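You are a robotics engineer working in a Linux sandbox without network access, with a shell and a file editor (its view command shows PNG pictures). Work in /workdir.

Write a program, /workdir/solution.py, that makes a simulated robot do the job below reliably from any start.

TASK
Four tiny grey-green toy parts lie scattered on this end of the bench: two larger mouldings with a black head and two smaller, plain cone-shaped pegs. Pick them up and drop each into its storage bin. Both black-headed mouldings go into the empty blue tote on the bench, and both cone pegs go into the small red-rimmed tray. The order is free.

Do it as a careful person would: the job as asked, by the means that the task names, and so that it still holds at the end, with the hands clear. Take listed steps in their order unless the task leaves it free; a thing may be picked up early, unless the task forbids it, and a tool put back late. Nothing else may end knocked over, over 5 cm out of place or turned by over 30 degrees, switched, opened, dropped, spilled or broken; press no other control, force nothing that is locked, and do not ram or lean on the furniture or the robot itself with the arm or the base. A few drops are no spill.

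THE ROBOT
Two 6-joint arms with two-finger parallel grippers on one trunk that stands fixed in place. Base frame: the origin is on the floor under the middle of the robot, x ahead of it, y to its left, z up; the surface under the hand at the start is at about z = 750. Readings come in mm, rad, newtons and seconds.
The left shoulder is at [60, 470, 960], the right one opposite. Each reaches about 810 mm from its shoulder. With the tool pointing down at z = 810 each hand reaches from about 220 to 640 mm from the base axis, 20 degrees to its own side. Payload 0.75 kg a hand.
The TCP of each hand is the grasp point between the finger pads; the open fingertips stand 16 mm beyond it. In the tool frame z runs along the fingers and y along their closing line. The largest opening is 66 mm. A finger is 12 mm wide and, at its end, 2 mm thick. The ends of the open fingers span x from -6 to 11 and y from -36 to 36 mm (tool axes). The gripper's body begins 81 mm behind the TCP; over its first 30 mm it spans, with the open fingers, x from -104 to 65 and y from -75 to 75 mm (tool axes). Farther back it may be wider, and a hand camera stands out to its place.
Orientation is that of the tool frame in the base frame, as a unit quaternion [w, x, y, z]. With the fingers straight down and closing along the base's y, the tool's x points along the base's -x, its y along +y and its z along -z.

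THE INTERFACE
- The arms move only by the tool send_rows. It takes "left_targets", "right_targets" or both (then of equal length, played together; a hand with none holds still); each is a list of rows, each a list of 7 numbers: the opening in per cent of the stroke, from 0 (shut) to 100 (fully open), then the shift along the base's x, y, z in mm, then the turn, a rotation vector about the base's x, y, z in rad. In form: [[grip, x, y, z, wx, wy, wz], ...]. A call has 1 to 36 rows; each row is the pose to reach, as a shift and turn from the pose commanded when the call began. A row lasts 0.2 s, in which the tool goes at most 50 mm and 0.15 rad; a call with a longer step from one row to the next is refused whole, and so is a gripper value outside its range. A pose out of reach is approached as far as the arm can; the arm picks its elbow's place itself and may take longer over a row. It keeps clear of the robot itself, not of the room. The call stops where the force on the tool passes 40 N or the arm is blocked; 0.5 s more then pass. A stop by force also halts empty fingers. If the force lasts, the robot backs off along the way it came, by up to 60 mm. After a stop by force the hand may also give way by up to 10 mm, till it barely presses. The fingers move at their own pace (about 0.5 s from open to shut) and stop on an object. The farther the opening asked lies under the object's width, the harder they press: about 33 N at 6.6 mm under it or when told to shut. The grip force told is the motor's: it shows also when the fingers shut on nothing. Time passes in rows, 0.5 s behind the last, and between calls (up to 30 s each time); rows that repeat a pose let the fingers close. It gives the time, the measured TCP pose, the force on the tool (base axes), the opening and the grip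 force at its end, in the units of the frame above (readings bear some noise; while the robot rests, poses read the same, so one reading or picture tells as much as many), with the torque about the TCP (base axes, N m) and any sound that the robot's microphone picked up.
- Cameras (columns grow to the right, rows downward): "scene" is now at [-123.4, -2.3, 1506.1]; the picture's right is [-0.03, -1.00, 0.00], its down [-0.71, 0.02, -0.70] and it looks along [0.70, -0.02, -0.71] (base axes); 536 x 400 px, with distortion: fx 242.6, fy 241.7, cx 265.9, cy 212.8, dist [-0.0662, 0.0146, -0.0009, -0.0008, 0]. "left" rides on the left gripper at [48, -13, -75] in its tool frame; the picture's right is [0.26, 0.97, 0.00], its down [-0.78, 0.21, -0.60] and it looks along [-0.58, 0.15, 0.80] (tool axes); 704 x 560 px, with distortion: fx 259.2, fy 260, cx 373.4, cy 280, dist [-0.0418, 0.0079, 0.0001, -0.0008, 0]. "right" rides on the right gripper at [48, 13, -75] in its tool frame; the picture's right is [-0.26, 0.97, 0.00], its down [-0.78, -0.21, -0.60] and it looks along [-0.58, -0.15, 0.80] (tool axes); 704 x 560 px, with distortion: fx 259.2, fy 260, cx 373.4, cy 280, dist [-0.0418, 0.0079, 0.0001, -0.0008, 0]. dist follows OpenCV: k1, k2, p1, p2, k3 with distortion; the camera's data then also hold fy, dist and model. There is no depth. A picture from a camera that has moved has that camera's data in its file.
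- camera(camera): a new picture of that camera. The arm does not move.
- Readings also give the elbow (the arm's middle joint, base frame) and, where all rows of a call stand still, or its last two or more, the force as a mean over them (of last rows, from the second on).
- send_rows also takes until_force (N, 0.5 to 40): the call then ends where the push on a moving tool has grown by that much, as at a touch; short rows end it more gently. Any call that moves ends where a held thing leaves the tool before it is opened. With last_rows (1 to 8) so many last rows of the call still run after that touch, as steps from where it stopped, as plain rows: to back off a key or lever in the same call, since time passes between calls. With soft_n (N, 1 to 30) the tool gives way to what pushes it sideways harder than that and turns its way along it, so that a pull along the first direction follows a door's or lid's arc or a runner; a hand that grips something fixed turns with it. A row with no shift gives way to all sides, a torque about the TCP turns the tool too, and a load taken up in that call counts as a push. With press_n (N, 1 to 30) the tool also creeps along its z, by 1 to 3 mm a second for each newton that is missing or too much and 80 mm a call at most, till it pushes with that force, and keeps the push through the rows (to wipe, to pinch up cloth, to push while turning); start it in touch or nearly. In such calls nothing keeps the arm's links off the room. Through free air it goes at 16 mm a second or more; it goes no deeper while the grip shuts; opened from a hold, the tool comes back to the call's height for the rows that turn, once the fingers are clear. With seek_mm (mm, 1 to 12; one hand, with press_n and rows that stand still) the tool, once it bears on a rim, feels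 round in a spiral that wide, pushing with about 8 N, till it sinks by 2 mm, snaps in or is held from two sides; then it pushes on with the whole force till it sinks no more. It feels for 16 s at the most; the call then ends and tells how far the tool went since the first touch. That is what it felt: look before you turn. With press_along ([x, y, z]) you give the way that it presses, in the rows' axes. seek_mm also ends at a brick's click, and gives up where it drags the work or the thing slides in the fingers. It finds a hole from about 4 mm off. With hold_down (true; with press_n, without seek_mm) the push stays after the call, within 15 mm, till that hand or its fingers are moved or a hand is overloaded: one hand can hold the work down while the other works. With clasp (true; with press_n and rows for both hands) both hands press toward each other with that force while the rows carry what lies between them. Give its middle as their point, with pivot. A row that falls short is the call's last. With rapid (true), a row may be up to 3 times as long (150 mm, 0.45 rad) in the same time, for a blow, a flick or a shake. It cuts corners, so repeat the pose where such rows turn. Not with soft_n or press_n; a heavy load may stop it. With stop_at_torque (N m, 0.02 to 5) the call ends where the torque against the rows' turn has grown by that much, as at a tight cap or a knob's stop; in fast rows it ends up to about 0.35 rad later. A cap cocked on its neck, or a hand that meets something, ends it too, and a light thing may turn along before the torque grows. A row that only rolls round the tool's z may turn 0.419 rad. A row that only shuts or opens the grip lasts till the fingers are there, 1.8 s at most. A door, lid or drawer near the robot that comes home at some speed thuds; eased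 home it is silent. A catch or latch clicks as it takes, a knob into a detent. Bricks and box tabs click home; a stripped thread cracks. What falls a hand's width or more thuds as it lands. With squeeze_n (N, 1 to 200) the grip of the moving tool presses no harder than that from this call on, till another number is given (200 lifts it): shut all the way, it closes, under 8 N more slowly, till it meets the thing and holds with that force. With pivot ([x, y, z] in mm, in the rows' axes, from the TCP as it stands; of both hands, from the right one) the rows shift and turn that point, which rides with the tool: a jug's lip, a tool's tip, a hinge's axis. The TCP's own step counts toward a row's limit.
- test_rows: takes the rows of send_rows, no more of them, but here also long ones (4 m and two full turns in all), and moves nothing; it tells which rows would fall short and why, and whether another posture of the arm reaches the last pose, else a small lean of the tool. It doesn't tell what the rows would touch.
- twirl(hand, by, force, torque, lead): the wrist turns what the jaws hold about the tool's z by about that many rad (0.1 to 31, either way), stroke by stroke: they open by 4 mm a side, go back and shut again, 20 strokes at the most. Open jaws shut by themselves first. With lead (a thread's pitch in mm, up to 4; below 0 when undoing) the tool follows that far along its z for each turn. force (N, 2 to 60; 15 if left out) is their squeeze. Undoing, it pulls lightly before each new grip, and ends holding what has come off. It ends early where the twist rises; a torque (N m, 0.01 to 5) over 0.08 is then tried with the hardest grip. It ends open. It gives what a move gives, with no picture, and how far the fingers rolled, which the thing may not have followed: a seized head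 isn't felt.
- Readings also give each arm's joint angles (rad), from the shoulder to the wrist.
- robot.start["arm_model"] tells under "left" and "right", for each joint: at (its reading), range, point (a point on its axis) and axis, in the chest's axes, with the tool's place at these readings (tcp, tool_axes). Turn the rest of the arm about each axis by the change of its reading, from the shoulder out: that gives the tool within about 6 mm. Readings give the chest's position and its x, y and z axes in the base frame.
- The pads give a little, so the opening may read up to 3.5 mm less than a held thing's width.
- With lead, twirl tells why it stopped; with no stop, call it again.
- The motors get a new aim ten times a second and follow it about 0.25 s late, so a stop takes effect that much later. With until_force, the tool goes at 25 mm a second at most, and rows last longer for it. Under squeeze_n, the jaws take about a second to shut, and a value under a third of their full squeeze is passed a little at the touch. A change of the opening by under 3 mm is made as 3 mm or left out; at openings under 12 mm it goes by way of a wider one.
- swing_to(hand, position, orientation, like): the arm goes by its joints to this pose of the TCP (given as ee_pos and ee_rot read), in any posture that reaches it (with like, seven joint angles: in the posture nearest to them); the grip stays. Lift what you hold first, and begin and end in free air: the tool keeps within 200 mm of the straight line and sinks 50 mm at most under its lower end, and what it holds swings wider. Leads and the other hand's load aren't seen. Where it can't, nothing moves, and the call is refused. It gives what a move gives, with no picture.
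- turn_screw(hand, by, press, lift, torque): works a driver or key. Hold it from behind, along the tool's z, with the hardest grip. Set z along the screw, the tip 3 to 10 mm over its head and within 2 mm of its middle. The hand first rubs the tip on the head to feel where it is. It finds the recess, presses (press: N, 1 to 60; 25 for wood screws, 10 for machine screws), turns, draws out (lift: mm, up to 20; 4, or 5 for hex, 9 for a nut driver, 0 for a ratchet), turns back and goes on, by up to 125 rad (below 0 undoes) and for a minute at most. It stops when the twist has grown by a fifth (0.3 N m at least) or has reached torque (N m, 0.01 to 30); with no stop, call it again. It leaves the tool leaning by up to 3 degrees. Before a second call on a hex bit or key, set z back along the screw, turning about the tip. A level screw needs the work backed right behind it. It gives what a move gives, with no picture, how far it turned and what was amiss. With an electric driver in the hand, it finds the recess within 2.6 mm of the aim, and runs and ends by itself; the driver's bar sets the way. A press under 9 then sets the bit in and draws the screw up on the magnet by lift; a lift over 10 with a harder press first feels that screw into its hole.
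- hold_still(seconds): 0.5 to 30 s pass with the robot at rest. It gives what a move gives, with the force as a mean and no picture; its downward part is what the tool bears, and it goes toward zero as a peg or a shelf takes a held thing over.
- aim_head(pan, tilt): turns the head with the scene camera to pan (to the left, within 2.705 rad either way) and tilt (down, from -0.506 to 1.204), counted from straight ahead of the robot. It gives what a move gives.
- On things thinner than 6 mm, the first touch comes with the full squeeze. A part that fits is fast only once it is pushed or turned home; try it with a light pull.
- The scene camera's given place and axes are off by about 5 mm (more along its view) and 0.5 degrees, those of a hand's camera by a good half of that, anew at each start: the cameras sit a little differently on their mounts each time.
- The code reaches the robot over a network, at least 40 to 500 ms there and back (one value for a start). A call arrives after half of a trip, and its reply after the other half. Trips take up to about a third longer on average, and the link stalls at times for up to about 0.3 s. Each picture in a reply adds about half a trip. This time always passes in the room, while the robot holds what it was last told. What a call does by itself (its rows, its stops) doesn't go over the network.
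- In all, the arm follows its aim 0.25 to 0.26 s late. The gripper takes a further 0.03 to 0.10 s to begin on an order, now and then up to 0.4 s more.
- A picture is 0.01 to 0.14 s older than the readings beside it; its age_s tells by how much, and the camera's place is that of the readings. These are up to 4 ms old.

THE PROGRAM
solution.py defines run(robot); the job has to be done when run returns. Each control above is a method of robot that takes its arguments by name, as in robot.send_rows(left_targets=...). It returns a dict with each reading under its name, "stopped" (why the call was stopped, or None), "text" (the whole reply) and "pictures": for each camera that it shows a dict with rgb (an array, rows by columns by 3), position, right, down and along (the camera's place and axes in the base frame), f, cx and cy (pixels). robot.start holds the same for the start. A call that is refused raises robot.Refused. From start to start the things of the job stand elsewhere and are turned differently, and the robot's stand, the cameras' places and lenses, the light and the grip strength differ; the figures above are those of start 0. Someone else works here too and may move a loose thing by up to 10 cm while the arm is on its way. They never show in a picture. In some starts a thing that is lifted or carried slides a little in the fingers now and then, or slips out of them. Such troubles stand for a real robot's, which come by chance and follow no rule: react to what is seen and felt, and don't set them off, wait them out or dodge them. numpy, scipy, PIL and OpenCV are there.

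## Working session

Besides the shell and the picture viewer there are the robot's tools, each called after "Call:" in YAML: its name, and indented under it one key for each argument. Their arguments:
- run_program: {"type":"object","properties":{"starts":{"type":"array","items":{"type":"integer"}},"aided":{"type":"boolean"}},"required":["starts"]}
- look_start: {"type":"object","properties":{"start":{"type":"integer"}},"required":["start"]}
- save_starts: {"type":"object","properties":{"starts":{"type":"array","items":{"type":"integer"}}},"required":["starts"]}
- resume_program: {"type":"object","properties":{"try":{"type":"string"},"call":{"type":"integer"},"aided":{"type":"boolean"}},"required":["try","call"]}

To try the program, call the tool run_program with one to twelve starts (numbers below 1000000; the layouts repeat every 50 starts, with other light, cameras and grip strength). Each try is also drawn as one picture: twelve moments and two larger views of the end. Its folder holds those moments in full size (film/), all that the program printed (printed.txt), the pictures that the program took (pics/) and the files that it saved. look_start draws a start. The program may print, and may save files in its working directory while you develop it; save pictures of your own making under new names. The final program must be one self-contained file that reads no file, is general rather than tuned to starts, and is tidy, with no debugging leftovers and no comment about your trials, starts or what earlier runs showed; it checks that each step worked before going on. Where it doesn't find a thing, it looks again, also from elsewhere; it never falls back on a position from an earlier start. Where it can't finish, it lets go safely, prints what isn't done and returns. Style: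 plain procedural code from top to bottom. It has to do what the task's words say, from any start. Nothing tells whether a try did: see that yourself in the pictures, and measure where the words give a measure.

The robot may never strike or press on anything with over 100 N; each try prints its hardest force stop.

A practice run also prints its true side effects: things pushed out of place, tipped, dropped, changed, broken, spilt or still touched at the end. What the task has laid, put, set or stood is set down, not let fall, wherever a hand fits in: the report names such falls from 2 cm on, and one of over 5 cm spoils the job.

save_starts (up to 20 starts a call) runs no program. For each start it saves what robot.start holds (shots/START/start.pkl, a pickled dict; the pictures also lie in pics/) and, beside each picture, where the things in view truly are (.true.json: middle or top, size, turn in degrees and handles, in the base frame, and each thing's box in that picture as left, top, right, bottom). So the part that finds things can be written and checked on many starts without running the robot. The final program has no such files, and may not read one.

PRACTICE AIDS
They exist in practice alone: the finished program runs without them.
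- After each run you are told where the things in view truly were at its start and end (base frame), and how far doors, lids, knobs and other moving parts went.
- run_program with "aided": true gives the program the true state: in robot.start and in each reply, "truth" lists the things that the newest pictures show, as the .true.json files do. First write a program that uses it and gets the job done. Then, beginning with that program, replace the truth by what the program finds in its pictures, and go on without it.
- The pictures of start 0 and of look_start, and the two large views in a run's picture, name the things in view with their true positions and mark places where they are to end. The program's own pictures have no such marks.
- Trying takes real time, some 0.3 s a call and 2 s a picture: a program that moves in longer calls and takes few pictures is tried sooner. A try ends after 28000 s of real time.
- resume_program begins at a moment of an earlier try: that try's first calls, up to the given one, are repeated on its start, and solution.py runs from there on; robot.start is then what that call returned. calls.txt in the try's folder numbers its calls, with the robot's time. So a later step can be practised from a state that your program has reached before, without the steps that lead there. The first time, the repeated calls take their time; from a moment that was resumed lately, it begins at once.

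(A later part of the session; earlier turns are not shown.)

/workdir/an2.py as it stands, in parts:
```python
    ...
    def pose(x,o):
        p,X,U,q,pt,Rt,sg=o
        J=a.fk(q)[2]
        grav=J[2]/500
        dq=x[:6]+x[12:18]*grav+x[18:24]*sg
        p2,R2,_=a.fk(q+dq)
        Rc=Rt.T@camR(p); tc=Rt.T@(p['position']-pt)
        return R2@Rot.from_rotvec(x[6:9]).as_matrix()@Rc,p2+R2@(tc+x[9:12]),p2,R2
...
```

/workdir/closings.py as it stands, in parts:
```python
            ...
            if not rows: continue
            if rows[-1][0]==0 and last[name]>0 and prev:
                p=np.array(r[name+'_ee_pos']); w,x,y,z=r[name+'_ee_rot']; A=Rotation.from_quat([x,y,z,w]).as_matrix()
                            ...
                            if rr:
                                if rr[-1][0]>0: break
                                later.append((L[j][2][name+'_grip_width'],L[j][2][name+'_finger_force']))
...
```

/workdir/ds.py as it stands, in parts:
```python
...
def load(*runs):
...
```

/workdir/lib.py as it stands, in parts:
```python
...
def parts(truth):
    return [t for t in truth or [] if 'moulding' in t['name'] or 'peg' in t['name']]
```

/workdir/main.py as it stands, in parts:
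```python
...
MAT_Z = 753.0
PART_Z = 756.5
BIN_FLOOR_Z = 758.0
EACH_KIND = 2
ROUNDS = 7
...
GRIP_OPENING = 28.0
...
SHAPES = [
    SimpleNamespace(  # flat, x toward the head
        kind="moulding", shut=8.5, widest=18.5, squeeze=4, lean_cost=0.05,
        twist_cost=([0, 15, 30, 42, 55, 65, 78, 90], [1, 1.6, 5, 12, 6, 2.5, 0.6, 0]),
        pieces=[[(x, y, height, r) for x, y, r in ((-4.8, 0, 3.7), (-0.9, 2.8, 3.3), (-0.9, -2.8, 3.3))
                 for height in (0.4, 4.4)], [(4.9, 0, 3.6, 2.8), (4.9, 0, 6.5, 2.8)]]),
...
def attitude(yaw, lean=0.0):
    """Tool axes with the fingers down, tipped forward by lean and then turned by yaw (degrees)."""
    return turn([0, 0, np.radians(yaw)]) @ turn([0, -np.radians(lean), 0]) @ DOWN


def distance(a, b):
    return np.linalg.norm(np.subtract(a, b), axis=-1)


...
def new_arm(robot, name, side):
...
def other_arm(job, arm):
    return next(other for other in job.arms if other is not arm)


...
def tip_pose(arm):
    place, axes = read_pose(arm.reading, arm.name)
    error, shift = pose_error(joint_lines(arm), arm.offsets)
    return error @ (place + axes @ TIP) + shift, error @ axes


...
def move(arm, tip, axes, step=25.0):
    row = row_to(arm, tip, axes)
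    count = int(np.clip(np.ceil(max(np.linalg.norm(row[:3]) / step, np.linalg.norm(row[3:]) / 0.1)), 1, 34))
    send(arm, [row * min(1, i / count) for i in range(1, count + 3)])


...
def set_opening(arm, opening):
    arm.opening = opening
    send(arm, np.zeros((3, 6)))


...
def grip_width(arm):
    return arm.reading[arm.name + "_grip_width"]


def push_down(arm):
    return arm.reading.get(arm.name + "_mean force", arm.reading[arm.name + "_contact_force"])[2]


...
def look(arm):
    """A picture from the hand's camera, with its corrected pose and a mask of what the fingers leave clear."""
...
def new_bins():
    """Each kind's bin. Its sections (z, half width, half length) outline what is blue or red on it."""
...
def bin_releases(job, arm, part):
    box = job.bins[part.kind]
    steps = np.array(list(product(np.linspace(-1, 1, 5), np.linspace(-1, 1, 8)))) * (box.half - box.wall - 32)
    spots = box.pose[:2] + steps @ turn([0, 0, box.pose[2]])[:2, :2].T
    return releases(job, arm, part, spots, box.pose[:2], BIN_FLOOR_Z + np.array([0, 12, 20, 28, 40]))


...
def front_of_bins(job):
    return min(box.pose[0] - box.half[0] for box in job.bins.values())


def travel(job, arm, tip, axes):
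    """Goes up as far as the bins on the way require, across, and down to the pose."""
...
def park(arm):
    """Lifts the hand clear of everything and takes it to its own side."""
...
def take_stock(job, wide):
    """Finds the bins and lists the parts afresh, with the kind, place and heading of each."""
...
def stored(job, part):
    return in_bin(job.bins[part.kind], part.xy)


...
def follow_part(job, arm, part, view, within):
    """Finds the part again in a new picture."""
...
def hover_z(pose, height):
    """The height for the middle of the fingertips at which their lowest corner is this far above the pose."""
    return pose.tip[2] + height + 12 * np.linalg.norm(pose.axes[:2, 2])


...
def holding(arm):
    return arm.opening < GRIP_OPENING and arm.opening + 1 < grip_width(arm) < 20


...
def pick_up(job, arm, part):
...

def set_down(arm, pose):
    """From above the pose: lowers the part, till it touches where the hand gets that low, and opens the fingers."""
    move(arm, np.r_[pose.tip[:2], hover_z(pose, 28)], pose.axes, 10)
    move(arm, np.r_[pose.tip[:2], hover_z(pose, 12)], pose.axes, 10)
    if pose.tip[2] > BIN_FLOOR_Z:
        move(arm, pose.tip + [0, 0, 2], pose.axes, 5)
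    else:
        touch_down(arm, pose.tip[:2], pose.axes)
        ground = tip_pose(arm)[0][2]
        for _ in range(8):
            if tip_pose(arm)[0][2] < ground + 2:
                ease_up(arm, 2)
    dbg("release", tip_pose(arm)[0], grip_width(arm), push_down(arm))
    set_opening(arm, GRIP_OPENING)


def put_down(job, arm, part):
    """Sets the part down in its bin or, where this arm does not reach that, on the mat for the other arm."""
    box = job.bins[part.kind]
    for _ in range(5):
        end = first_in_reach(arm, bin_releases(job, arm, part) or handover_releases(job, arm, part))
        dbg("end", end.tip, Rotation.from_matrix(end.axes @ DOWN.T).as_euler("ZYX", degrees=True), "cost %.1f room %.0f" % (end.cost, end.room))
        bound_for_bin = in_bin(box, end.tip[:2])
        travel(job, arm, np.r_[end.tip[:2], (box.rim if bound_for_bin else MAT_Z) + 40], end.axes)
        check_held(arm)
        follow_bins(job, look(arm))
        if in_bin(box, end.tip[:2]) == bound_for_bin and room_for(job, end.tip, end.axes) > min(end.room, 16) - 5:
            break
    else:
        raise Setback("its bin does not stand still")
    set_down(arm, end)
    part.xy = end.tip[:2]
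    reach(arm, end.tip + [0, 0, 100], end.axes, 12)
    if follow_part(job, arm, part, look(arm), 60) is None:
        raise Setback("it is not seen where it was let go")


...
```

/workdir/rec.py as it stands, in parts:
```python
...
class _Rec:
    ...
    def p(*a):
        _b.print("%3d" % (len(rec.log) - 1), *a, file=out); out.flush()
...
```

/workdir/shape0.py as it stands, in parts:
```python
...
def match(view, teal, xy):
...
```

```bash
cd /workdir; cat moved.py; python3 moved.py runs/013_start*; sed -i 's/rows\[-1\]\[0\]==0 and last\[name\]>0/rows[-1][0]<30 and last[name]>30/; s/if rr\[-1\]\[0\]>0: break/if rr[-1][0]>30: break/' closings.py; python3 closings.py runs/013_*; for d in runs/013_*; do echo $d; grep -v "blob\|joints\|   step\|   bin\|   arm\|   touch\|mount" $d/trace.txt | cut -c1-130 | grep "!!\|PART\|stopped\|eased\|cpu\|release"; done
```

```text
import pickle,sys,numpy as np
L=pickle.load(open(sys.argv[1]+'/log.pkl','rb')); last={}
for i,(n,k,r) in enumerate(L):
    for t in r.get('truth') or []:
        if t['name'][-4:] in('tote','tray'):
            c=(t['centre'],t['yaw'],t['tilt'])
            if last.get(t['name'])!=c: print(i,n,t['name'],c); last[t['name']]=c
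0 start empty blue tote ([526.0, -79.0, 786.0], -90.0, 1)
0 start small red tray ([501.0, 213.0, 763.0], -90.0, 2)
89 send_rows small red tray ([501.0, 212.0, 763.0], -90.0, 2)
90 send_rows small red tray ([502.0, 212.0, 763.0], -90.0, 2)
92 send_rows small red tray ([501.0, 212.0, 763.0], -90.0, 2)
96 send_rows small red tray ([500.0, 213.0, 763.0], -90.0, 2)
97 send_rows small red tray ([499.0, 213.0, 763.0], -90.0, 2)
99 send_rows small red tray ([498.0, 214.0, 763.0], -90.0, 2)
101 send_rows small red tray ([497.0, 214.0, 763.0], -90.0, 2)
104 send_rows small red tray ([497.0, 214.0, 763.0], -91.0, 2)
154 send_rows small red tray ([496.0, 214.0, 763.0], -91.0, 2)
155 send_rows small red tray ([495.0, 215.0, 763.0], -91.0, 2)
157 send_rows small red tray ([494.0, 215.0, 763.0], -91.0, 2)
159 send_rows small red tray ([495.0, 215.0, 763.0], -91.0, 2)
164 send_rows small red tray ([494.0, 215.0, 763.0], -91.0, 2)
167 send_rows small red tray ([493.0, 216.0, 763.0], -91.0, 2)
168 send_rows small red tray ([492.0, 217.0, 763.0], -92.0, 2)
170 send_rows small red tray ([491.0, 218.0, 763.0], -92.0, 2)
273 send_rows empty blue tote ([525.0, -80.0, 786.0], -90.0, 1)
275 send_rows empty blue tote ([525.0, -79.0, 786.0], -90.0, 1)
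283 send_rows empty blue tote ([524.0, -80.0, 786.0], -90.0, 1)
285 send_rows empty blue tote ([523.0, -81.0, 786.0], -90.0, 1)
287 send_rows empty blue tote ([522.0, -81.0, 786.0], -90.0, 1)
290 send_rows empty blue tote ([522.0, -80.0, 786.0], -90.0, 1)
013_start0 49 l c sq 2 twist    6->   6 tilt 82->180 lean  -2 d [ 0.1 -0.2] w 8.5 f 0.1 later [] []
013_start0 75 l c sq 2 twist    6->   7 tilt 180->172 lean  -1 d [0.5 1.9] w 4.8 f 3.9 later [(4.8, 4.3)] [(5.1, 3.3)]
013_start0 140 l c sq 2 twist    5->   6 tilt 82->88 lean   1 d [-0.  -0.1] w 13.1 f 4.0 later [(13.1, 3.6)] [(13.1, 4.3)]
013_start0 210 l b sq 4 twist  -84-> -84 tilt 0->0 lean  28 d [0.1 1. ] w 12.4 f 5.4 later [(12.4, 4.9)] [(12.4, 5.4)]
013_start0 255 r b sq 4 twist  -82-> -82 tilt 0->0 lean  29 d [0. 0.] w 12.4 f 5.0 later [(12.4, 4.5)] [(12.4, 4.9)]
013_start17 49 l c sq 2 twist    1-> -27 tilt 82->82 lean  -2 d [-10.5  -5.9] w 6.1 f 0.0 later [] []
013_start17 80 l c sq 2 twist    3->   4 tilt 82->117 lean  -2 d [-1.4  2.7] w 13.1 f 2.9 later [(13.1, 3.5)] [(13.0, 2.7)]
013_start17 140 l c sq 2 twist    1->   1 tilt 82->105 lean   1 d [-0.  -1.1] w 13.5 f 3.7 later [(13.3, 2.8)] [(13.3, 2.9)]
013_start17 206 r b sq 4 twist  -87-> -87 tilt 0->1 lean  31 d [ 0.3 -5.8] w 12.4 f 4.2 later [(12.4, 4.0)] [(12.4, 4.2)]
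013_start17 252 r b sq 4 twist  -84-> -84 tilt 0->0 lean  24 d [-0.1 -2. ] w 12.4 f 3.6 later [(12.4, 3.6)] [(12.4, 3.5)]
013_start23 48 l c sq 2 twist   -1->  -3 tilt 82->118 lean  -1 d [0.1 0.1] w 13.0 f 2.5 later [(13.0, 2.9)] [(13.0, 1.9)]
013_start23 111 l c sq 2 twist   -1->  -1 tilt 82->101 lean  -2 d [ 0.1 -1. ] w 13.2 f 4.2 later [(13.2, 3.8)] [(13.0, 3.5)]
013_start23 207 r b sq 4 twist  -88-> -88 tilt 0->0 lean   1 d [0. 0.] w 12.5 f 3.8 later [(12.5, 3.7)] [(12.5, 3.5)]
013_start23 249 r b sq 4 twist    2->   2 tilt 0->0 lean  31 d [0. 0.] w 17.0 f 2.7 later [(17.0, 3.2)] [(17.0, 3.1)]
013_start4 50 l c sq 2 twist    0->   0 tilt 82->103 lean  -2 d [ 0.1 -0.1] w 13.3 f 3.3 later [(13.3, 3.5)] [(13.3, 3.7)]
013_start4 114 l c sq 2 twist   -1-> -24 tilt 82->171 lean   1 d [-0.2 -3.4] w 7.0 f 0.3 later [] []
013_start4 147 l c sq 2 twist   -2->   0 tilt 82->103 lean   0 d [-0.  -0.1] w 13.3 f 4.2 later [(13.3, 4.1)] [(13.3, 3.2)]
013_start4 222 r b sq 4 twist   88->  88 tilt 0->0 lean  22 d [-0.1 -2. ] w 12.5 f 4.2 later [(12.5, 4.5)] [(12.5, 4.6)]
013_start4 294 r b sq 4 twist   90-> -89 tilt 0->0 lean   1 d [ 0.3 -1.4] w 12.5 f 3.8 later [(12.5, 4.1)] [(12.5, 4.4)]
runs/013_start0
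 21 PART peg [315.1 264.5] 75 lead -0.10 
 21 PART peg [331.9 190.4] 5 lead -0.09 
 21 PART moulding [ 386.8 -114.7] 310 lead 0.11 
 21 PART moulding [426.4 112.8] 355 lead 0.13 
109 release [497.5 233.8 759.9] 5.1 -7.52
175 release [495.  189.4 759.9] 13.1 -6.95
220 release [511.9   6.2 785.4] 12.4 3.63
289 release [566.1 -88.1 758.9] 12.4 -4.67
319 PART peg [486.8 240.6] 80 lead -0.26 stored
319 PART peg [492.3 197.9] 100 lead -0.15 stored
319 PART moulding [560.3 -90.8] 355 lead 0.15 stored
319 PART moulding [489.2  -3.4] 325 lead 0.16 stored
321 !! Done: 2 of 2 mouldings seen in the tote.
321 !! Done: 2 of 2 pegs seen in the tray.
321 cpu 29
runs/013_start17
 21 PART peg [329.  237.7] 5 lead -0.11 
 21 PART peg [312.9 310.8] 70 lead -0.09 
 21 PART moulding [371.1   5. ] 355 lead 0.10 
 21 PART moulding [312.6  98.6] 60 lead 0.11 
111 release [497.7 265.2 755.9] 13.0 -8.2
171 release [492.9 233.  756.2] 13.3 -7.67
216 release [503.8 -94.  769.1] 12.4 3.44
263 release [520.8 -36.5 782.6] 12.4 4.25
292 PART peg [497.  242.7] 85 lead -0.18 stored
292 PART peg [503.  275.2] 85 lead -0.17 stored
292 PART moulding [523.  -34.7] 85 lead 0.14 stored
292 PART moulding [500.8 -95.2] 355 lead 0.17 stored
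294 !! Done: 2 of 2 mouldings seen in the tote.
294 !! Done: 2 of 2 pegs seen in the tray.
294 cpu 34
runs/013_start23
 21 PART peg [372.8 226.7] 0 lead -0.11 
 21 PART peg [356.6 300.4] 70 lead -0.09 
 21 PART moulding [322.5 -12.5] 85 lead 0.07 
 21 PART moulding [440.2 -88.1] 305 lead 0.08 
 83 release [532.2 272.8 758.5] 13.0 -7.26
143 release [535.9 223.2 758.8] 13.0 -6.28
218 release [ 552.3 -109.4  776.8] 12.5 4.01
259 release [ 556.3 -105.5  779.2] 17.0 4.87
286 PART peg [536.8 278.7] 85 lead -0.16 stored
286 PART peg [540.6 226.7] 85 lead -0.16 stored
286 PART moulding [539.9 -95.7] 250 lead 0.06 stored
286 PART moulding [ 561.5 -110.9] 25 lead 0.17 stored
288 !! Done: 2 of 2 mouldings seen in the tote.
288 !! Done: 2 of 2 pegs seen in the tray.
288 cpu 28
runs/013_start4
 22 PART peg [380.9 187.4] 5 lead -0.10 
 22 PART peg [364.7 261. ] 70 lead -0.08 
 22 PART moulding [449.  -63.5] 355 lead 0.10 
 22 PART moulding [337.6 -70.7] 145 lead 0.11 
 85 release [548.5 231.6 758.7] 13.3 -6.53
185 release [551.1 193.1 758.4] 13.3 -6.06
259 release [ 621.3 -124.4  758.9] 12.5 -5.43
304 release [ 554.2 -147.2  780.9] 12.5 4.46
331 PART peg [540.9 240.9] 170 lead -0.20 stored
331 PART peg [550.2 193.1] 90 lead -0.14 stored
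331 PART moulding [ 559.3 -154.6] 300 lead 0.12 stored
331 PART moulding [ 617.3 -121.1] 0 lead 0.15 stored
333 !! Done: 2 of 2 mouldings seen in the tote.
333 !! Done: 2 of 2 pegs seen in the tray.
333 cpu 30
```

```bash
cd /workdir && python3 - <<'EOF'
import pickle,numpy as np,re,glob
np.set_printoptions(precision=1,suppress=True,linewidth=220)
for run in ['runs/012_start0','runs/012_start23']+sorted(glob.glob('runs/013*')):
    L=pickle.load(open(run+'/log.pkl','rb')); tr=open(run+'/trace.txt').read().split('\n')
    for j,l in enumerate(tr):
        m=re.match(r'\s*(\d+) shut',l)
        if not m: continue
        i=int(m.group(1)); name='left' if 'left_targets' in L[i][1] else 'right'
        r=L[i][2]; p=np.array(r[name+'_ee_pos'])
        def peg(r):
            ps=[t for t in r['truth'] if 'peg' in t['name'] or 'mould' in t['name']]; return min(ps,key=lambda t:np.linalg.norm(t['centre']-p))
        if 'peg' not in peg(L[i-1][2])['name']: continue
        bt=[x for x in tr[j-4:j] if 'between' in x][-1].split()[3:]
        print(run[5:],i,'sq',L[i][1]['squeeze_n'],'dt %.2f'%(r['clock']-L[i-1][2]['clock']),'prev dt %.2f'%(L[i-2][2]['clock']-L[i-3][2]['clock']),'push %.1f'%L[i-2][2][name+'_mean force'][2],'w',r[name+'_grip_width'],'f',r[name+'_finger_force'],'tilt',peg(L[i-1][2])['tilt'],peg(r)['tilt'],'zc',peg(r)['centre'][2],*bt)
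EOF
```

```text
Traceback (most recent call last):
  File "<stdin>", line 14, in <module>
KeyError: 'clock'
```

```bash
cd /workdir && cat > cl3.py <<'EOF'
import pickle,numpy as np,re,glob,sys
np.set_printoptions(precision=1,suppress=True,linewidth=220)
for run in sys.argv[1:]:
    L=pickle.load(open(run+'/log.pkl','rb')); tr=open(run+'/trace.txt').read().split('\n')
    for j,l in enumerate(tr):
        m=re.match(r'\s*(\d+) shut',l)
        if not m: continue
        i=int(m.group(1)); name='left' if 'left_targets' in L[i][1] else 'right'
        r=L[i][2]; p=np.array(r[name+'_ee_pos'])
        def peg(r):
            ps=[t for t in r['truth'] if 'peg' in t['name'] or 'mould' in t['name']]; return min(ps,key=lambda t:np.linalg.norm(t['centre']-p))
        if 'peg' not in peg(L[i-1][2])['name']: continue
        bt=[x for x in tr[j-4:j] if 'between' in x][-1].split()[3:]
        print(run[5:],i,'sq',L[i][1]['squeeze_n'],'dt %.2f'%(r['clock']-L[i-2][2]['clock']),'push %.1f'%L[i-2][2][name+'_mean force'][2],'w',r[name+'_grip_width'],'f',r[name+'_finger_force'],'tilt',peg(L[i-1][2])['tilt'],peg(r)['tilt'],'zc',peg(r)['centre'][2],*bt)
EOF
python3 cl3.py runs/012_start0 runs/012_start23 runs/013*; sed -n 45,52p runs/013_start17/calls.txt;  grep -n '"left_targets": \[\[0' runs/012_start0/calls.txt | head -3; sed -n 44,50p runs/012_start0/calls.txt
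```

```text
012_start0 47 sq 1 dt 3.70 push 2.0 w 13.6 f 3.4 tilt 82 95 zc 756.0 -0.6 -0.4 z 754.8
012_start0 93 sq 2 dt 3.50 push 5.5 w 13.3 f 3.0 tilt 82 101 zc 759.0 -0.4 1.0 z 754.5
012_start0 136 sq 3 dt 4.30 push 5.0 w 6.9 f 3.4 tilt 82 180 zc 760.0 -0.4 -0.5 z 754.4
012_start0 264 sq 1 dt 7.20 push 3.6 w 22.1 f 0.7 tilt 180 180 zc 760.0 -0.0 -0.0 z 753.9
012_start0 299 sq 2 dt 4.50 push 3.7 w 5.1 f 4.2 tilt 180 174 zc 760.0 0.6 1.2 z 753.8
012_start0 342 sq 3 dt 3.50 push 5.0 w 13.1 f 3.2 tilt 82 90 zc 756.0 -1.9 -0.6 z 754.1
012_start0 389 sq 4.5 dt 3.80 push 2.8 w 0.2 f 0.1 tilt 82 82 zc 755.0 -0.6 1.0 z 753.4
012_start0 420 sq 1 dt 3.90 push 1.3 w 13.1 f 2.8 tilt 82 82 zc 755.0 -1.1 -0.3 z 752.4
012_start0 467 sq 2 dt 3.50 push 1.1 w 13.1 f 2.9 tilt 82 87 zc 756.0 -0.7 -0.0 z 753.0
012_start0 516 sq 3 dt 3.80 push 0.5 w 0.0 f 17.3 tilt 82 11 zc 776.0 -1.5 0.4 z 752.5
012_start0 545 sq 4.5 dt 3.90 push 1.8 w 13.1 f 4.8 tilt 78 77 zc 756.0 -1.6 -0.1 z 752.8
012_start0 591 sq 1 dt 3.60 push 3.8 w 13.3 f 3.4 tilt 82 100 zc 757.0 0.9 -0.4 z 752.1
012_start0 636 sq 2 dt 7.20 push 2.7 w 25.8 f 1.9 tilt 82 82 zc 755.0 0.9 0.2 z 752.9
012_start0 666 sq 3 dt 3.60 push 4.7 w 13.1 f 3.2 tilt 82 104 zc 757.0 0.3 0.8 z 753.1
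012_start0 713 sq 4.5 dt 7.30 push 1.8 w 20.0 f 3.4 tilt 82 82 zc 755.0 0.3 -0.2 z 752.9
012_start0 743 sq 1 dt 3.40 push 3.7 w 13.3 f 1.6 tilt 82 114 zc 760.0 0.4 0.3 z 753.0
012_start0 788 sq 2 dt 3.40 push 5.3 w 13.1 f 4.6 tilt 82 100 zc 758.0 -1.4 -0.4 z 753.0
012_start0 832 sq 3 dt 3.50 push 2.4 w 13.1 f 4.2 tilt 82 91 zc 757.0 2.5 -0.9 z 753.0
012_start0 877 sq 4.5 dt 3.60 push 5.4 w 13.1 f 4.3 tilt 82 113 zc 758.0 -0.5 -0.7 z 752.9
012_start0 933 sq 1 dt 7.20 push 5.6 w 27.4 f 0.9 tilt 82 82 zc 755.0 1.2 -0.7 z 754.4
012_start0 962 sq 2 dt 3.30 push 5.1 w 13.3 f 2.4 tilt 82 99 zc 757.0 0.0 -0.0 z 754.3
012_start0 1005 sq 3 dt 3.40 push 3.7 w 13.3 f 2.9 tilt 82 106 zc 758.0 -0.9 -0.3 z 754.6
012_start0 1052 sq 4.5 dt 4.10 push 5.8 w 12.9 f 3.5 tilt 82 117 zc 758.0 0.3 -0.4 z 754.3
012_start23 47 sq 1 dt 6.20 push 4.1 w 20.2 f 1.0 tilt 82 82 zc 755.0 0.3 -0.2 z 753.8
012_start23 76 sq 2 dt 2.90 push 3.8 w 13.2 f 4.0 tilt 82 101 zc 758.0 -0.5 0.3 z 753.6
012_start23 122 sq 3 dt 3.60 push 5.0 w 4.8 f 5.8 tilt 82 173 zc 761.0 -1.1 -0.5 z 753.6
012_start23 168 sq 4.5 dt 2.90 push 3.8 w 0.0 f 19.4 tilt 82 82 zc 755.0 -0.3 -0.2 z 753.5
012_start23 196 sq 1 dt 6.30 push 5.0 w 17.5 f 0.7 tilt 82 82 zc 755.0 1.0 0.0 z 753.6
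012_start23 241 sq 2 dt 3.40 push 0.6 w 5.0 f 4.4 tilt 82 177 zc 760.0 -0.6 0.1 z 753.7
012_start23 287 sq 3 dt 3.00 push 2.9 w 13.2 f 4.6 tilt 82 107 zc 758.0 0.3 0.7 z 753.6
012_start23 342 sq 4.5 dt 2.60 push 5.0 w 13.2 f 4.2 tilt 82 102 zc 757.0 1.3 -1.5 z 753.7
012_start23 388 sq 1 dt 2.40 push 3.7 w 13.5 f 0.3 tilt 82 95 zc 756.0 -2.2 -0.0 z 753.9
012_start23 433 sq 2 dt 6.30 push 4.8 w 19.5 f 1.1 tilt 82 82 zc 755.0 1.3 -1.0 z 753.9
012_start23 463 sq 3 dt 2.50 push 0.8 w 13.2 f 3.0 tilt 82 102 zc 758.0 -0.3 0.1 z 753.6
012_start23 507 sq 4.5 dt 3.00 push 4.5 w 5.0 f 3.8 tilt 82 178 zc 761.0 0.8 0.3 z 753.6
012_start23 683 sq 2 dt 2.90 push 3.6 w 6.0 f 19.3 tilt 180 180 zc 760.0 0.3 -0.1 z 753.6
012_start23 778 sq 3 dt 3.00 push 3.2 w 0.0 f 0.0 tilt 180 82 zc 755.0 -0.7 -0.8 z 752.5
012_start23 807 sq 4.5 dt 2.90 push 5.5 w 6.8 f 4.7 tilt 82 168 zc 760.0 0.0 1.1 z 752.6
012_start23 852 sq 1 dt 6.20 push 5.6 w 24.2 f 0.9 tilt 82 82 zc 755.0 -0.4 -0.7 z 752.6
012_start23 880 sq 2 dt 2.80 push 5.4 w 5.2 f 2.0 tilt 82 170 zc 761.0 1.4 0.3 z 752.5
012_start23 926 sq 3 dt 3.30 push 1.8 w 5.0 f 5.4 tilt 82 168 zc 766.0 0.2 0.1 z 752.8
012_start23 974 sq 4.5 dt 3.10 push 3.2 w 4.8 f 5.1 tilt 82 178 zc 760.0 0.2 -0.7 z 751.7
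012_start23 1218 sq 3 dt 3.50 push 3.5 w 5.0 f 4.0 tilt 180 172 zc 760.0 -0.3 0.3 z 752.0
013_start0 49 sq 2 dt 3.50 push -1.4 w 8.5 f 0.1 tilt 82 180 zc 760.0 -1.0 0.6 z 754.6
013_start0 75 sq 2 dt 4.30 push 0.5 w 4.8 f 3.9 tilt 180 172 zc 760.0 -0.2 0.4 z 754.7
013_start0 140 sq 2 dt 3.40 push 0.8 w 13.1 f 4.0 tilt 82 88 zc 756.0 -0.8 1.6 z 755.0
013_start17 49 sq 2 dt 2.60 push -2.8 w 6.1 f 0.0 tilt 82 82 zc 755.0 -1.2 -0.9 z 752.2
013_start17 80 sq 2 dt 2.70 push 0.5 w 13.1 f 2.9 tilt 82 117 zc 759.0 -1.2 -2.0 z 752.2
013_start17 140 sq 2 dt 5.60 push 1.9 w 13.5 f 3.7 tilt 82 105 zc 758.0 0.1 0.2 z 752.3
013_start23 48 sq 2 dt 2.60 push -0.7 w 13.0 f 2.5 tilt 82 118 zc 759.0 -1.1 0.2 z 753.9
013_start23 111 sq 2 dt 2.50 push -0.6 w 13.2 f 4.2 tilt 82 101 zc 758.0 -0.7 0.9 z 754.0
013_start4 50 sq 2 dt 3.00 push 0.7 w 13.3 f 3.3 tilt 82 103 zc 758.0 -0.5 1.2 z 754.0
013_start4 114 sq 2 dt 3.00 push 0.6 w 7.0 f 0.3 tilt 82 171 zc 763.0 -1.0 1.6 z 754.3
013_start4 147 sq 2 dt 2.50 push 1.5 w 13.3 f 4.2 tilt 82 103 zc 758.0 0.1 0.2 z 754.3
45 66.7 s send_rows
46 67.9 s send_rows
47 69.0 s send_rows
48 69.1 s camera
49 71.6 s send_rows
50 73.8 s send_rows
51 73.9 s test_rows
52 75.5 s send_rows
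44 81.2 s send_rows
45 82.8 s send_rows
46 83.2 s camera
47 86.5 s send_rows
48 89.4 s send_rows
49 91.8 s send_rows
50 94.4 s send_rows
```

```bash
cd /workdir && python3 - <<'EOF'
s=open('main.py').read()
def rep(a,b,n=1):
    global s
    assert s.count(a)==n,(a,s.count(a))
    s=s.replace(a,b)
rep('BIN_FLOOR_Z = 758.0\n','BIN_FLOOR_Z = 756.0\nRELEASE_GAP = 6.0\n')
rep('BIN_FLOOR_Z + np.array([0, 12, 20, 28, 40])','BIN_FLOOR_Z + np.array([0, 8, 16, 24, 36])')
a=s.index('def set_down('); b=s.index('def put_down(')
s=s[:a]+'''def set_down(arm, pose):
    """From above the pose: lowers the part till the fingertips are just clear of it, and opens them."""
    for height, step in ((30, 10), (14, 8), (RELEASE_GAP, 4)):
        move(arm, np.r_[pose.tip[:2], hover_z(pose, height)], pose.axes, step)
    dbg("release", tip_pose(arm)[0], "aim %.1f" % hover_z(pose, RELEASE_GAP), grip_width(arm), push_down(arm))
    set_opening(arm, GRIP_OPENING)


'''+s[b:]
rep('''    return arm.opening < GRIP_OPENING and arm.opening + 1 < grip_width(arm) < 20''','''    met = grip_width(arm) > arm.opening + 3 or arm.reading[arm.name + "_finger_force"] > 1
    return arm.opening < GRIP_OPENING and met and grip_width(arm) < 20''')
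open('main.py','w').write(s)
EOF
cat > exp6.py <<'EOF'

N = 30; CONDS = [(1, 0), (1, 90), (1.4, 0), (1, 0), (1.4, 90)]
def run(robot):
    job = SimpleNamespace(robot=robot, arms=[new_arm(robot, "left", 1), new_arm(robot, "right", -1)], bins=new_bins(), parts=[])
    take_stock(job, False)
    rng = np.random.default_rng(int(job.parts[0].xy[0]))
    arm = job.arms[0]; park(other_arm(job, arm))
    part = sorted([p for p in job.parts if p.kind == "peg"], key=lambda p: -p.xy[1])[0]
    globals()["follow_bins"] = lambda *a: None
    globals()["first_in_reach"] = lambda arm, poses: poses[0]
    home = np.array([front_of_bins(job) - 120, part.xy[1] + 10])
    for n in range(N):
        sq, tw = CONDS[n % len(CONDS)]
        SHAPES[1].squeeze = SHAPES[2].squeeze = sq
        SHAPES[1].twist_cost = ([0, 20, 45, 70, 90], [0, 4, 22, 22, 27] if tw == 0 else [27, 22, 22, 4, 0])
        dbg("TRIAL", n, sq, tw)
        try:
            pick_up(job, arm, part)
            upright = grip_width(arm) < 7.5
            end = SimpleNamespace(tip=np.r_[home + rng.uniform(-12, 12, 2), MAT_Z], axes=attitude(rng.uniform(-50, 10), 40 * upright))
            move(arm, np.r_[home + [20, -100], 830], end.axes)
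            move(arm, end.tip + [0, 0, 40], end.axes); dbg("carried", grip_width(arm))
            set_down(arm, end); part.xy = end.tip[:2]
        except (Setback, robot.Refused) as e:
            dbg("FAIL", e)
            set_opening(arm, GRIP_OPENING)
            travel(job, arm, np.r_[home + [40, -40], 930], attitude(0))
            if follow_part(job, arm, part, look(arm), 200) is None:
                take_stock(job, False); park(other_arm(job, arm))
                mine = [p for p in job.parts if p.kind == "peg" and not stored(job, p)]
                if not mine: return
                part = min(mine, key=lambda p: distance(p.xy, home))
EOF
cat main.py exp6.py rec2.py > solution.py; diff rec.py rec2.py
```

```text
14c14
<             if len(s.log) > 900: raise RuntimeError('cap')
---
>             if len(s.log) > 1300: raise RuntimeError('cap')
```

Call:
run_program:
  starts: [17,4]
  aided: true

```text
start 17: the program ran to its end; ended at 1068 s after 735 calls; force stops 0; side effects: none; picture: runs/014_start17/film.png
truly, at the start (base frame, mm): black-headed moulding middle [323.0, 93.0, 757.0], turned 58.0 degrees; empty blue tote middle [526.0, -29.0, 786.0], turned -90.0 degrees; black-headed moulding middle [379.0, -1.0, 757.0], turned -9.0 degrees; cone peg middle [323.0, 230.0, 755.0], turned -90.0 degrees; small red tray middle [501.0, 262.0, 763.0], turned -90.0 degrees; cone peg middle [308.0, 304.0, 755.0], turned -20.0 degrees; red stop button of the right fume booth middle [458.0, 598.0, 985.0], slid to -0.0 (shut 0.0, open 4.0); green start button of the right fume booth middle [458.0, 604.0, 898.0], slid to -0.0 (shut 0.0, open 4.0); fan speed knob of the right fume booth middle [455.0, 598.0, 820.0], turned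 to 0.0 degrees (shut 0.0, open 120.0)
truly, at the end (base frame, mm): empty blue tote middle [526.0, -29.0, 786.0], turned -90.0 degrees; black-headed moulding middle [379.0, -1.0, 757.0], turned -9.0 degrees; cone peg middle [296.0, 331.0, 755.0], turned -18.0 degrees; small red tray middle [501.0, 262.0, 763.0], turned -90.0 degrees; fan speed knob of the right fume booth middle [455.0, 598.0, 820.0], turned to 0.0 degrees (shut 0.0, open 120.0); green start button of the right fume booth middle [458.0, 604.0, 898.0], slid to -0.0 (shut 0.0, open 4.0); red stop button of the right fume booth middle [458.0, 598.0, 985.0], slid to -0.0 (shut 0.0, open 4.0)
truly, parts that move: red stop button of the right fume booth slides from 0 (shut) to 4 (open) mm: -0 at the start, -0 to -0 on the way, -0 at the end; green start button of the right fume booth slides from 0 (shut) to 4 (open) mm: -0 at the start, -0 to -0 on the way, -0 at the end; fan speed knob of the right fume booth turns from 0 (shut) to 120 (open) degrees: 0 at the start, 0 to 0 on the way, 0 at the end
Traceback (most recent call last):
  File "solution.py", line 933, in run
    pick_up(job, arm, part)
    ~~~~~~~^^^^^^^^^^^^^^^^
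  File "solution.py", line 821, in pick_up
    arm.last_grip = lower_onto(job, arm, part)
                    ~~~~~~~~~~^^^^^^^^^^^^^^^^
  File "solution.py", line 775, in lower_onto
    grip, sighting = line_up(job, arm, part)
                     ~~~~~~~^^^^^^^^^^^^^^^^
  File "solution.py", line 735, in line_up
    travel(job, arm, grip.tip + [0, 0, 95], grip.axes)
    ~~~~~~^^^^^^^^^^^^^^^^^^^^^^^^^^^^^^^^^^^^^^^^^^^^
  File "solution.py", line 589, in travel
    reach(arm, np.r_[tip[:2], max(tip[2], safe_z)], axes)
    ~~~~~^^^^^^^^^^^^^^^^^^^^^^^^^^^^^^^^^^^^^^^^^^^^^^^^
  File "solution.py", line 168, in reach
    raise Setback(f"the {arm.name} hand stays {miss:.0f} mm short of its aim")
<run_path>.Setback: the left hand stays 48 mm short of its aim

During handling of the above exception, another exception occurred:

Traceback (most recent call last):
  File "solution.py", line 982, in run
    _inner(rec)
    ~~~~~~^^^^^
  File "solution.py", line 942, in run
    travel(job, arm, np.r_[home + [40, -40], 930], attitude(0))
    ~~~~~~^^^^^^^^^^^^^^^^^^^^^^^^^^^^^^^^^^^^^^^^^^^^^^^^^^^^^
  File "solution.py", line 589, in travel
    reach(arm, np.r_[tip[:2], max(tip[2], safe_z)], axes)
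    ~~~~~^^^^^^^^^^^^^^^^^^^^^^^^^^^^^^^^^^^^^^^^^^^^^^^^
  File "solution.py", line 168, in reach
    raise Setback(f"the {arm.name} hand stays {miss:.0f} mm short of its aim")
<run_path>.Setback: the left hand stays 140 mm short of its aim

start 4: the program ran to its end; ended at 1305 s after 936 calls; force stops 0; side effects: peg on the floor; peg on the floor; peg was dropped, not set down; peg was dropped, not set down; picture: runs/014_start4/film.png
truly, at the start (base frame, mm): black-headed moulding middle [334.0, -71.0, 757.0], turned 146.0 degrees; empty blue tote middle [576.0, -79.0, 786.0], turned -90.0 degrees; black-headed moulding middle [445.0, -64.0, 757.0], turned -3.0 degrees; cone peg middle [373.0, 180.0, 755.0], turned -90.0 degrees; small red tray middle [551.0, 212.0, 763.0], turned -90.0 degrees; cone peg middle [358.0, 254.0, 755.0], turned -20.0 degrees; red stop button of the right fume booth middle [508.0, 548.0, 985.0], slid to -0.0 (shut 0.0, open 4.0); green start button of the right fume booth middle [508.0, 554.0, 898.0], slid to -0.0 (shut 0.0, open 4.0); fan speed knob of the right fume booth middle [505.0, 548.0, 820.0], turned to 0.0 degrees (shut 0.0, open 120.0)
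truly, at the end (base frame, mm): black-headed moulding middle [334.0, -71.0, 757.0], turned 146.0 degrees; empty blue tote middle [576.0, -79.0, 786.0], turned -90.0 degrees; small red tray middle [551.0, 212.0, 763.0], turned -90.0 degrees; green start button of the right fume booth middle [508.0, 554.0, 898.0], slid to -0.0 (shut 0.0, open 4.0); fan speed knob of the right fume booth middle [505.0, 548.0, 820.0], turned to 0.0 degrees (shut 0.0, open 120.0)
truly, parts that move: red stop button of the right fume booth slides from 0 (shut) to 4 (open) mm: -0 at the start, -0 to -0 on the way, -0 at the end; green start button of the right fume booth slides from 0 (shut) to 4 (open) mm: -0 at the start, -0 to -0 on the way, -0 at the end; fan speed knob of the right fume booth turns from 0 (shut) to 120 (open) degrees: 0 at the start, 0 to 0 on the way, 0 at the end
```

```bash
cd /workdir; python3 closings.py runs/014_* | cut -c5-; for d in runs/014_*; do echo $d; grep "FAIL\|stopped\|eased\|!!" $d/trace.txt | cut -c1-140; done
```

```text
start17 44 l c sq 1 twist    1->   3 tilt 82->97 lean  -1 d [ 0. -0.] w 13.1 f 3.4 later [(13.1, 3.3)] [(13.1, 3.1)]
start17 74 l c sq 1 twist  -88-> -88 tilt 82->82 lean   1 d [0. 0.] w 24.7 f 1.0 later [(24.5, 0.5)] [(6.8, 0.5)]
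start17 102 l c sq 1 twist  -79-> -74 tilt 82->79 lean  -1 d [0.3 0.9] w 9.4 f 2.8 later [(9.5, 3.8)] [(9.5, 3.9)]
start17 136 l c sq 1.4 twist   -0->  -1 tilt 82->109 lean   2 d [-0.4 -1. ] w 13.1 f 3.3 later [(13.1, 4.0)] [(13.1, 3.4)]
start17 169 l c sq 1 twist    3->   3 tilt 82->82 lean  -1 d [0. 0.] w 25.6 f 0.6 later [(25.6, 0.3)] [(9.4, 0.0)]
start17 201 l c sq 1.4 twist    1->   1 tilt 180->179 lean   1 d [ 0.7 -1.2] w 5.0 f 3.7 later [(5.0, 3.4)] [(5.0, 3.6)]
start17 265 l c sq 1 twist  -89->  74 tilt 82->82 lean  -2 d [-1.9  2.9] w 8.8 f 19.8 later [(8.8, 20.1)] [(8.8, 20.0)]
start17 294 l c sq 1.4 twist    2->   2 tilt 82->108 lean   1 d [0.8 1. ] w 13.3 f 3.2 later [(13.3, 3.5)] [(13.3, 3.4)]
start17 327 l c sq 1 twist    3->  -8 tilt 82->77 lean  -1 d [-2.2  0. ] w 13.3 f 3.3 later [(13.3, 3.6)] [(13.3, 3.3)]
start17 359 l c sq 1.4 twist  -89-> -89 tilt 82->82 lean  -2 d [0. 0.] w 17.6 f 1.9 later [(14.9, 0.0)] [(9.2, 14.1)]
start17 392 l c sq 1 twist    2->   2 tilt 82->94 lean  -0 d [ 0.  -0.1] w 13.1 f 3.6 later [(13.1, 3.5)] [(13.1, 3.7)]
start17 426 l c sq 1 twist   89->  90 tilt 82->78 lean   1 d [ 0.3 -2.2] w 10.6 f 1.5 later [(7.6, 0.1)] [(7.6, 0.1)]
start17 451 l c sq 1 twist   89->  45 tilt 82->71 lean   1 d [ 9.  -0.7] w 7.6 f 0.1 later [] []
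start17 474 l c sq 1 twist   90->  88 tilt 82->81 lean   1 d [ 1.1 -0.9] w 10.1 f 3.7 later [(10.1, 3.3)] [(10.1, 3.7)]
start17 506 l c sq 1.4 twist   -3->  39 tilt 82->82 lean  -2 d [5.9 2.5] w 11.0 f 3.9 later [(11.0, 3.5)] [(11.0, 3.4)]
start17 538 l c sq 1 twist    3->   1 tilt 82->107 lean  -1 d [-0.1  1.3] w 13.3 f 2.8 later [(13.3, 2.7)] [(13.3, 3.1)]
start17 567 l c sq 1.4 twist   87-> -71 tilt 82->82 lean  -1 d [-0.3  3.6] w 9.0 f 18.0 later [(9.0, 18.4)] [(9.0, 18.3)]
start17 599 l c sq 1 twist    3-> -44 tilt 82->180 lean  -2 d [6.5 3.5] w 7.9 f 0.0 later [] []
start17 624 l c sq 1 twist    1->   1 tilt 180->179 lean  -0 d [1.  0.3] w 5.0 f 3.2 later [(5.0, 3.3)] [(5.0, 3.4)]
start17 661 l c sq 1.4 twist   12->  12 tilt 78->78 lean   1 d [0. 0.] w 13.3 f 3.7 later [(13.3, 3.5)] [(13.3, 3.7)]
start17 691 l c sq 1 twist   13->  13 tilt 78->78 lean  -2 d [0. 0.] w 28.6 f 0.8 later [(28.6, 0.6)] [(6.1, 0.1)]
start17 718 l c sq 1 twist    2->   2 tilt 180->179 lean  -2 d [1. 1.] w 5.0 f 3.2 later [(5.0, 3.5)] [(5.0, 3.6)]
start4 46 l c sq 1 twist   -0->   1 tilt 82->97 lean  -1 d [ 0.7 -1.4] w 13.3 f 3.4 later [(13.3, 2.4)] [(13.3, 2.4)]
start4 79 l c sq 1 twist  -89-> -18 tilt 82->82 lean   1 d [31.3 -6.6] w 7.0 f 0.4 later [] []
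start4 105 l c sq 1 twist  -88-> -87 tilt 82->76 lean  -2 d [-0.1  0.9] w 9.4 f 3.5 later [(9.4, 4.0)] [(9.4, 4.0)]
start4 137 l c sq 1.4 twist    2->   5 tilt 82->121 lean  -3 d [ 0.5 -1.4] w 12.9 f 2.9 later [(12.9, 2.3)] [(12.9, 2.3)]
start4 170 l c sq 1 twist    1->   1 tilt 82->82 lean  -1 d [0. 0.] w 28.1 f 1.3 later [(15.2, 0.2)] [(13.3, 3.6)]
start4 202 l c sq 1.4 twist   89-> -64 tilt 82->77 lean   1 d [-0. -2.] w 7.8 f 0.0 later [] []
start4 225 l c sq 1.4 twist  -79-> -89 tilt 77->77 lean   2 d [-2.2 -0.5] w 7.4 f 1.3 later [(7.4, 1.6)] [(7.4, 1.3)]
start4 257 l c sq 1 twist    1->   8 tilt 82->153 lean   2 d [-0.5 -0.4] w 7.0 f 0.0 later [] []
start4 281 l c sq 1 twist    0->   0 tilt 82->108 lean   2 d [-0.2 -1.1] w 13.3 f 3.9 later [(13.3, 3.7)] [(7.4, 0.0)]
start4 311 l c sq 1 twist   89->  85 tilt 82->75 lean  -2 d [-0.6  1.2] w 7.8 f 1.9 later [(7.0, 0.0)] [(7.0, 0.0)]
start4 340 l c sq 1.4 twist    1->   1 tilt 82->107 lean  -3 d [1.2 2. ] w 13.7 f 1.7 later [(13.7, 1.9)] [(13.7, 1.7)]
start4 372 l c sq 1 twist    3->  -1 tilt 82->81 lean  -1 d [-0.8 -1.9] w 13.3 f 1.9 later [(13.3, 3.2)] [(13.3, 3.1)]
start4 405 l c sq 1.4 twist  -87-> -68 tilt 82->78 lean  -2 d [1.7 2.5] w 8.6 f 13.6 later [(8.6, 13.3)] [(7.0, 0.1)]
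start4 461 l c sq 1 twist    0->   1 tilt 82->180 lean   1 d [-0.1 -0.2] w 8.2 f 0.1 later [] []
start4 485 l c sq 1 twist    1->  -0 tilt 180->179 lean   1 d [0. 0.] w 5.1 f 3.2 later [(5.1, 3.7)] [(5.1, 3.4)]
start4 519 l c sq 1 twist  -86-> -69 tilt 82->77 lean  -1 d [3.1 1.9] w 8.2 f 0.0 later [] []
start4 542 l c sq 1 twist  -74-> -71 tilt 77->78 lean  -1 d [-0.4  1.4] w 7.4 f 2.2 later [(7.4, 2.0)] [(7.4, 2.0)]
start4 580 l c sq 1 twist    3->   1 tilt 82->101 lean   1 d [-0.1 -0.1] w 13.3 f 3.6 later [(13.3, 3.6)] [(12.9, 3.5)]
start4 614 l c sq 1.4 twist  -89->  41 tilt 82->73 lean   2 d [ 0.9 -0.3] w 8.2 f 0.1 later [] []
start4 642 l c sq 1.4 twist   90-> -61 tilt 82->77 lean   0 d [-1.7 -1.5] w 8.2 f 0.0 later [] []
start4 666 l c sq 1.4 twist  -77-> -78 tilt 77->78 lean   1 d [1. 0.] w 7.0 f 4.5 later [(7.0, 4.1)] [(7.0, 3.7)]
start4 697 l c sq 1 twist    4->   2 tilt 180->173 lean  -0 d [-2. -1.] w 5.1 f 3.7 later [(5.1, 3.7)] [(5.1, 3.8)]
start4 729 l c sq 1 twist  -88-> -64 tilt 82->77 lean  -1 d [-0.8 -1.9] w 8.2 f 0.1 later [] []
start4 807 l c sq 1 twist  -78-> -83 tilt 77->83 lean  -1 d [-1.1 -2.9] w 9.4 f 13.8 later [(9.4, 13.6)] [(9.4, 13.2)]
start4 839 l c sq 1.4 twist    3->  -4 tilt 82->108 lean   1 d [ 0.1 -1.1] w 13.3 f 3.1 later [(13.3, 2.7)] [(12.1, 3.2)]
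start4 872 l c sq 1 twist    4->   4 tilt 82->82 lean  -1 d [0. 0.] w 28.1 f 0.7 later [(13.3, 2.4)] [(8.2, 0.0)]
start4 903 l c sq 1.4 twist  -88->  90 tilt 82->76 lean   2 d [ 1.6 -1.5] w 9.8 f 4.0 later [(9.8, 4.1)] [(8.2, 0.1)]
runs/014_start17
 75 eased 24.5 -1.25
 76 eased 14.4 -5.83
170 eased 25.6 0.44
171 eased 9.4 -2.13
175 FAIL it is no longer where it was
212 FAIL the left hand stays 85 mm short of its aim
360 eased 14.9 -0.62
361 eased 9.2 0.13
635 FAIL it is no longer where it was
692 eased 28.6 -1.57
693 eased 18.2 -1.97
694 eased 18.2 -3.72
695 eased 6.1 -7.2
730 FAIL the left hand stays 48 mm short of its aim
runs/014_start4
171 eased 15.2 -1.05
172 eased 13.3 -1.31
284    [stopped: stopped in row 7 (left hand): the held thing left the tool; the commanded pose is now the measured one]
284 FAIL stopped in row 7 (left hand): the held thing left the tool; the commanded pose is now the measured one
312    [stopped: stopped in row 6 (left hand): the held thing left the tool; the commanded pose is now the measured one]
312 FAIL stopped in row 6 (left hand): the held thing left the tool; the commanded pose is now the measured one
408    [stopped: stopped in row 5 (left hand): the held thing left the tool; the commanded pose is now the measured one]
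408 FAIL stopped in row 5 (left hand): the held thing left the tool; the commanded pose is now the measured one
553 FAIL it is no longer where it was
873 eased 13.3 -0.46
876    [stopped: stopped in row 7 (left hand): the held thing left the tool; the commanded pose is now the measured one]
876 FAIL stopped in row 7 (left hand): the held thing left the tool; the commanded pose is now the measured one
906    [stopped: stopped in row 8 (left hand): the held thing left the tool; the commanded pose is now the measured one]
906 FAIL stopped in row 8 (left hand): the held thing left the tool; the commanded pose is now the measured one
```

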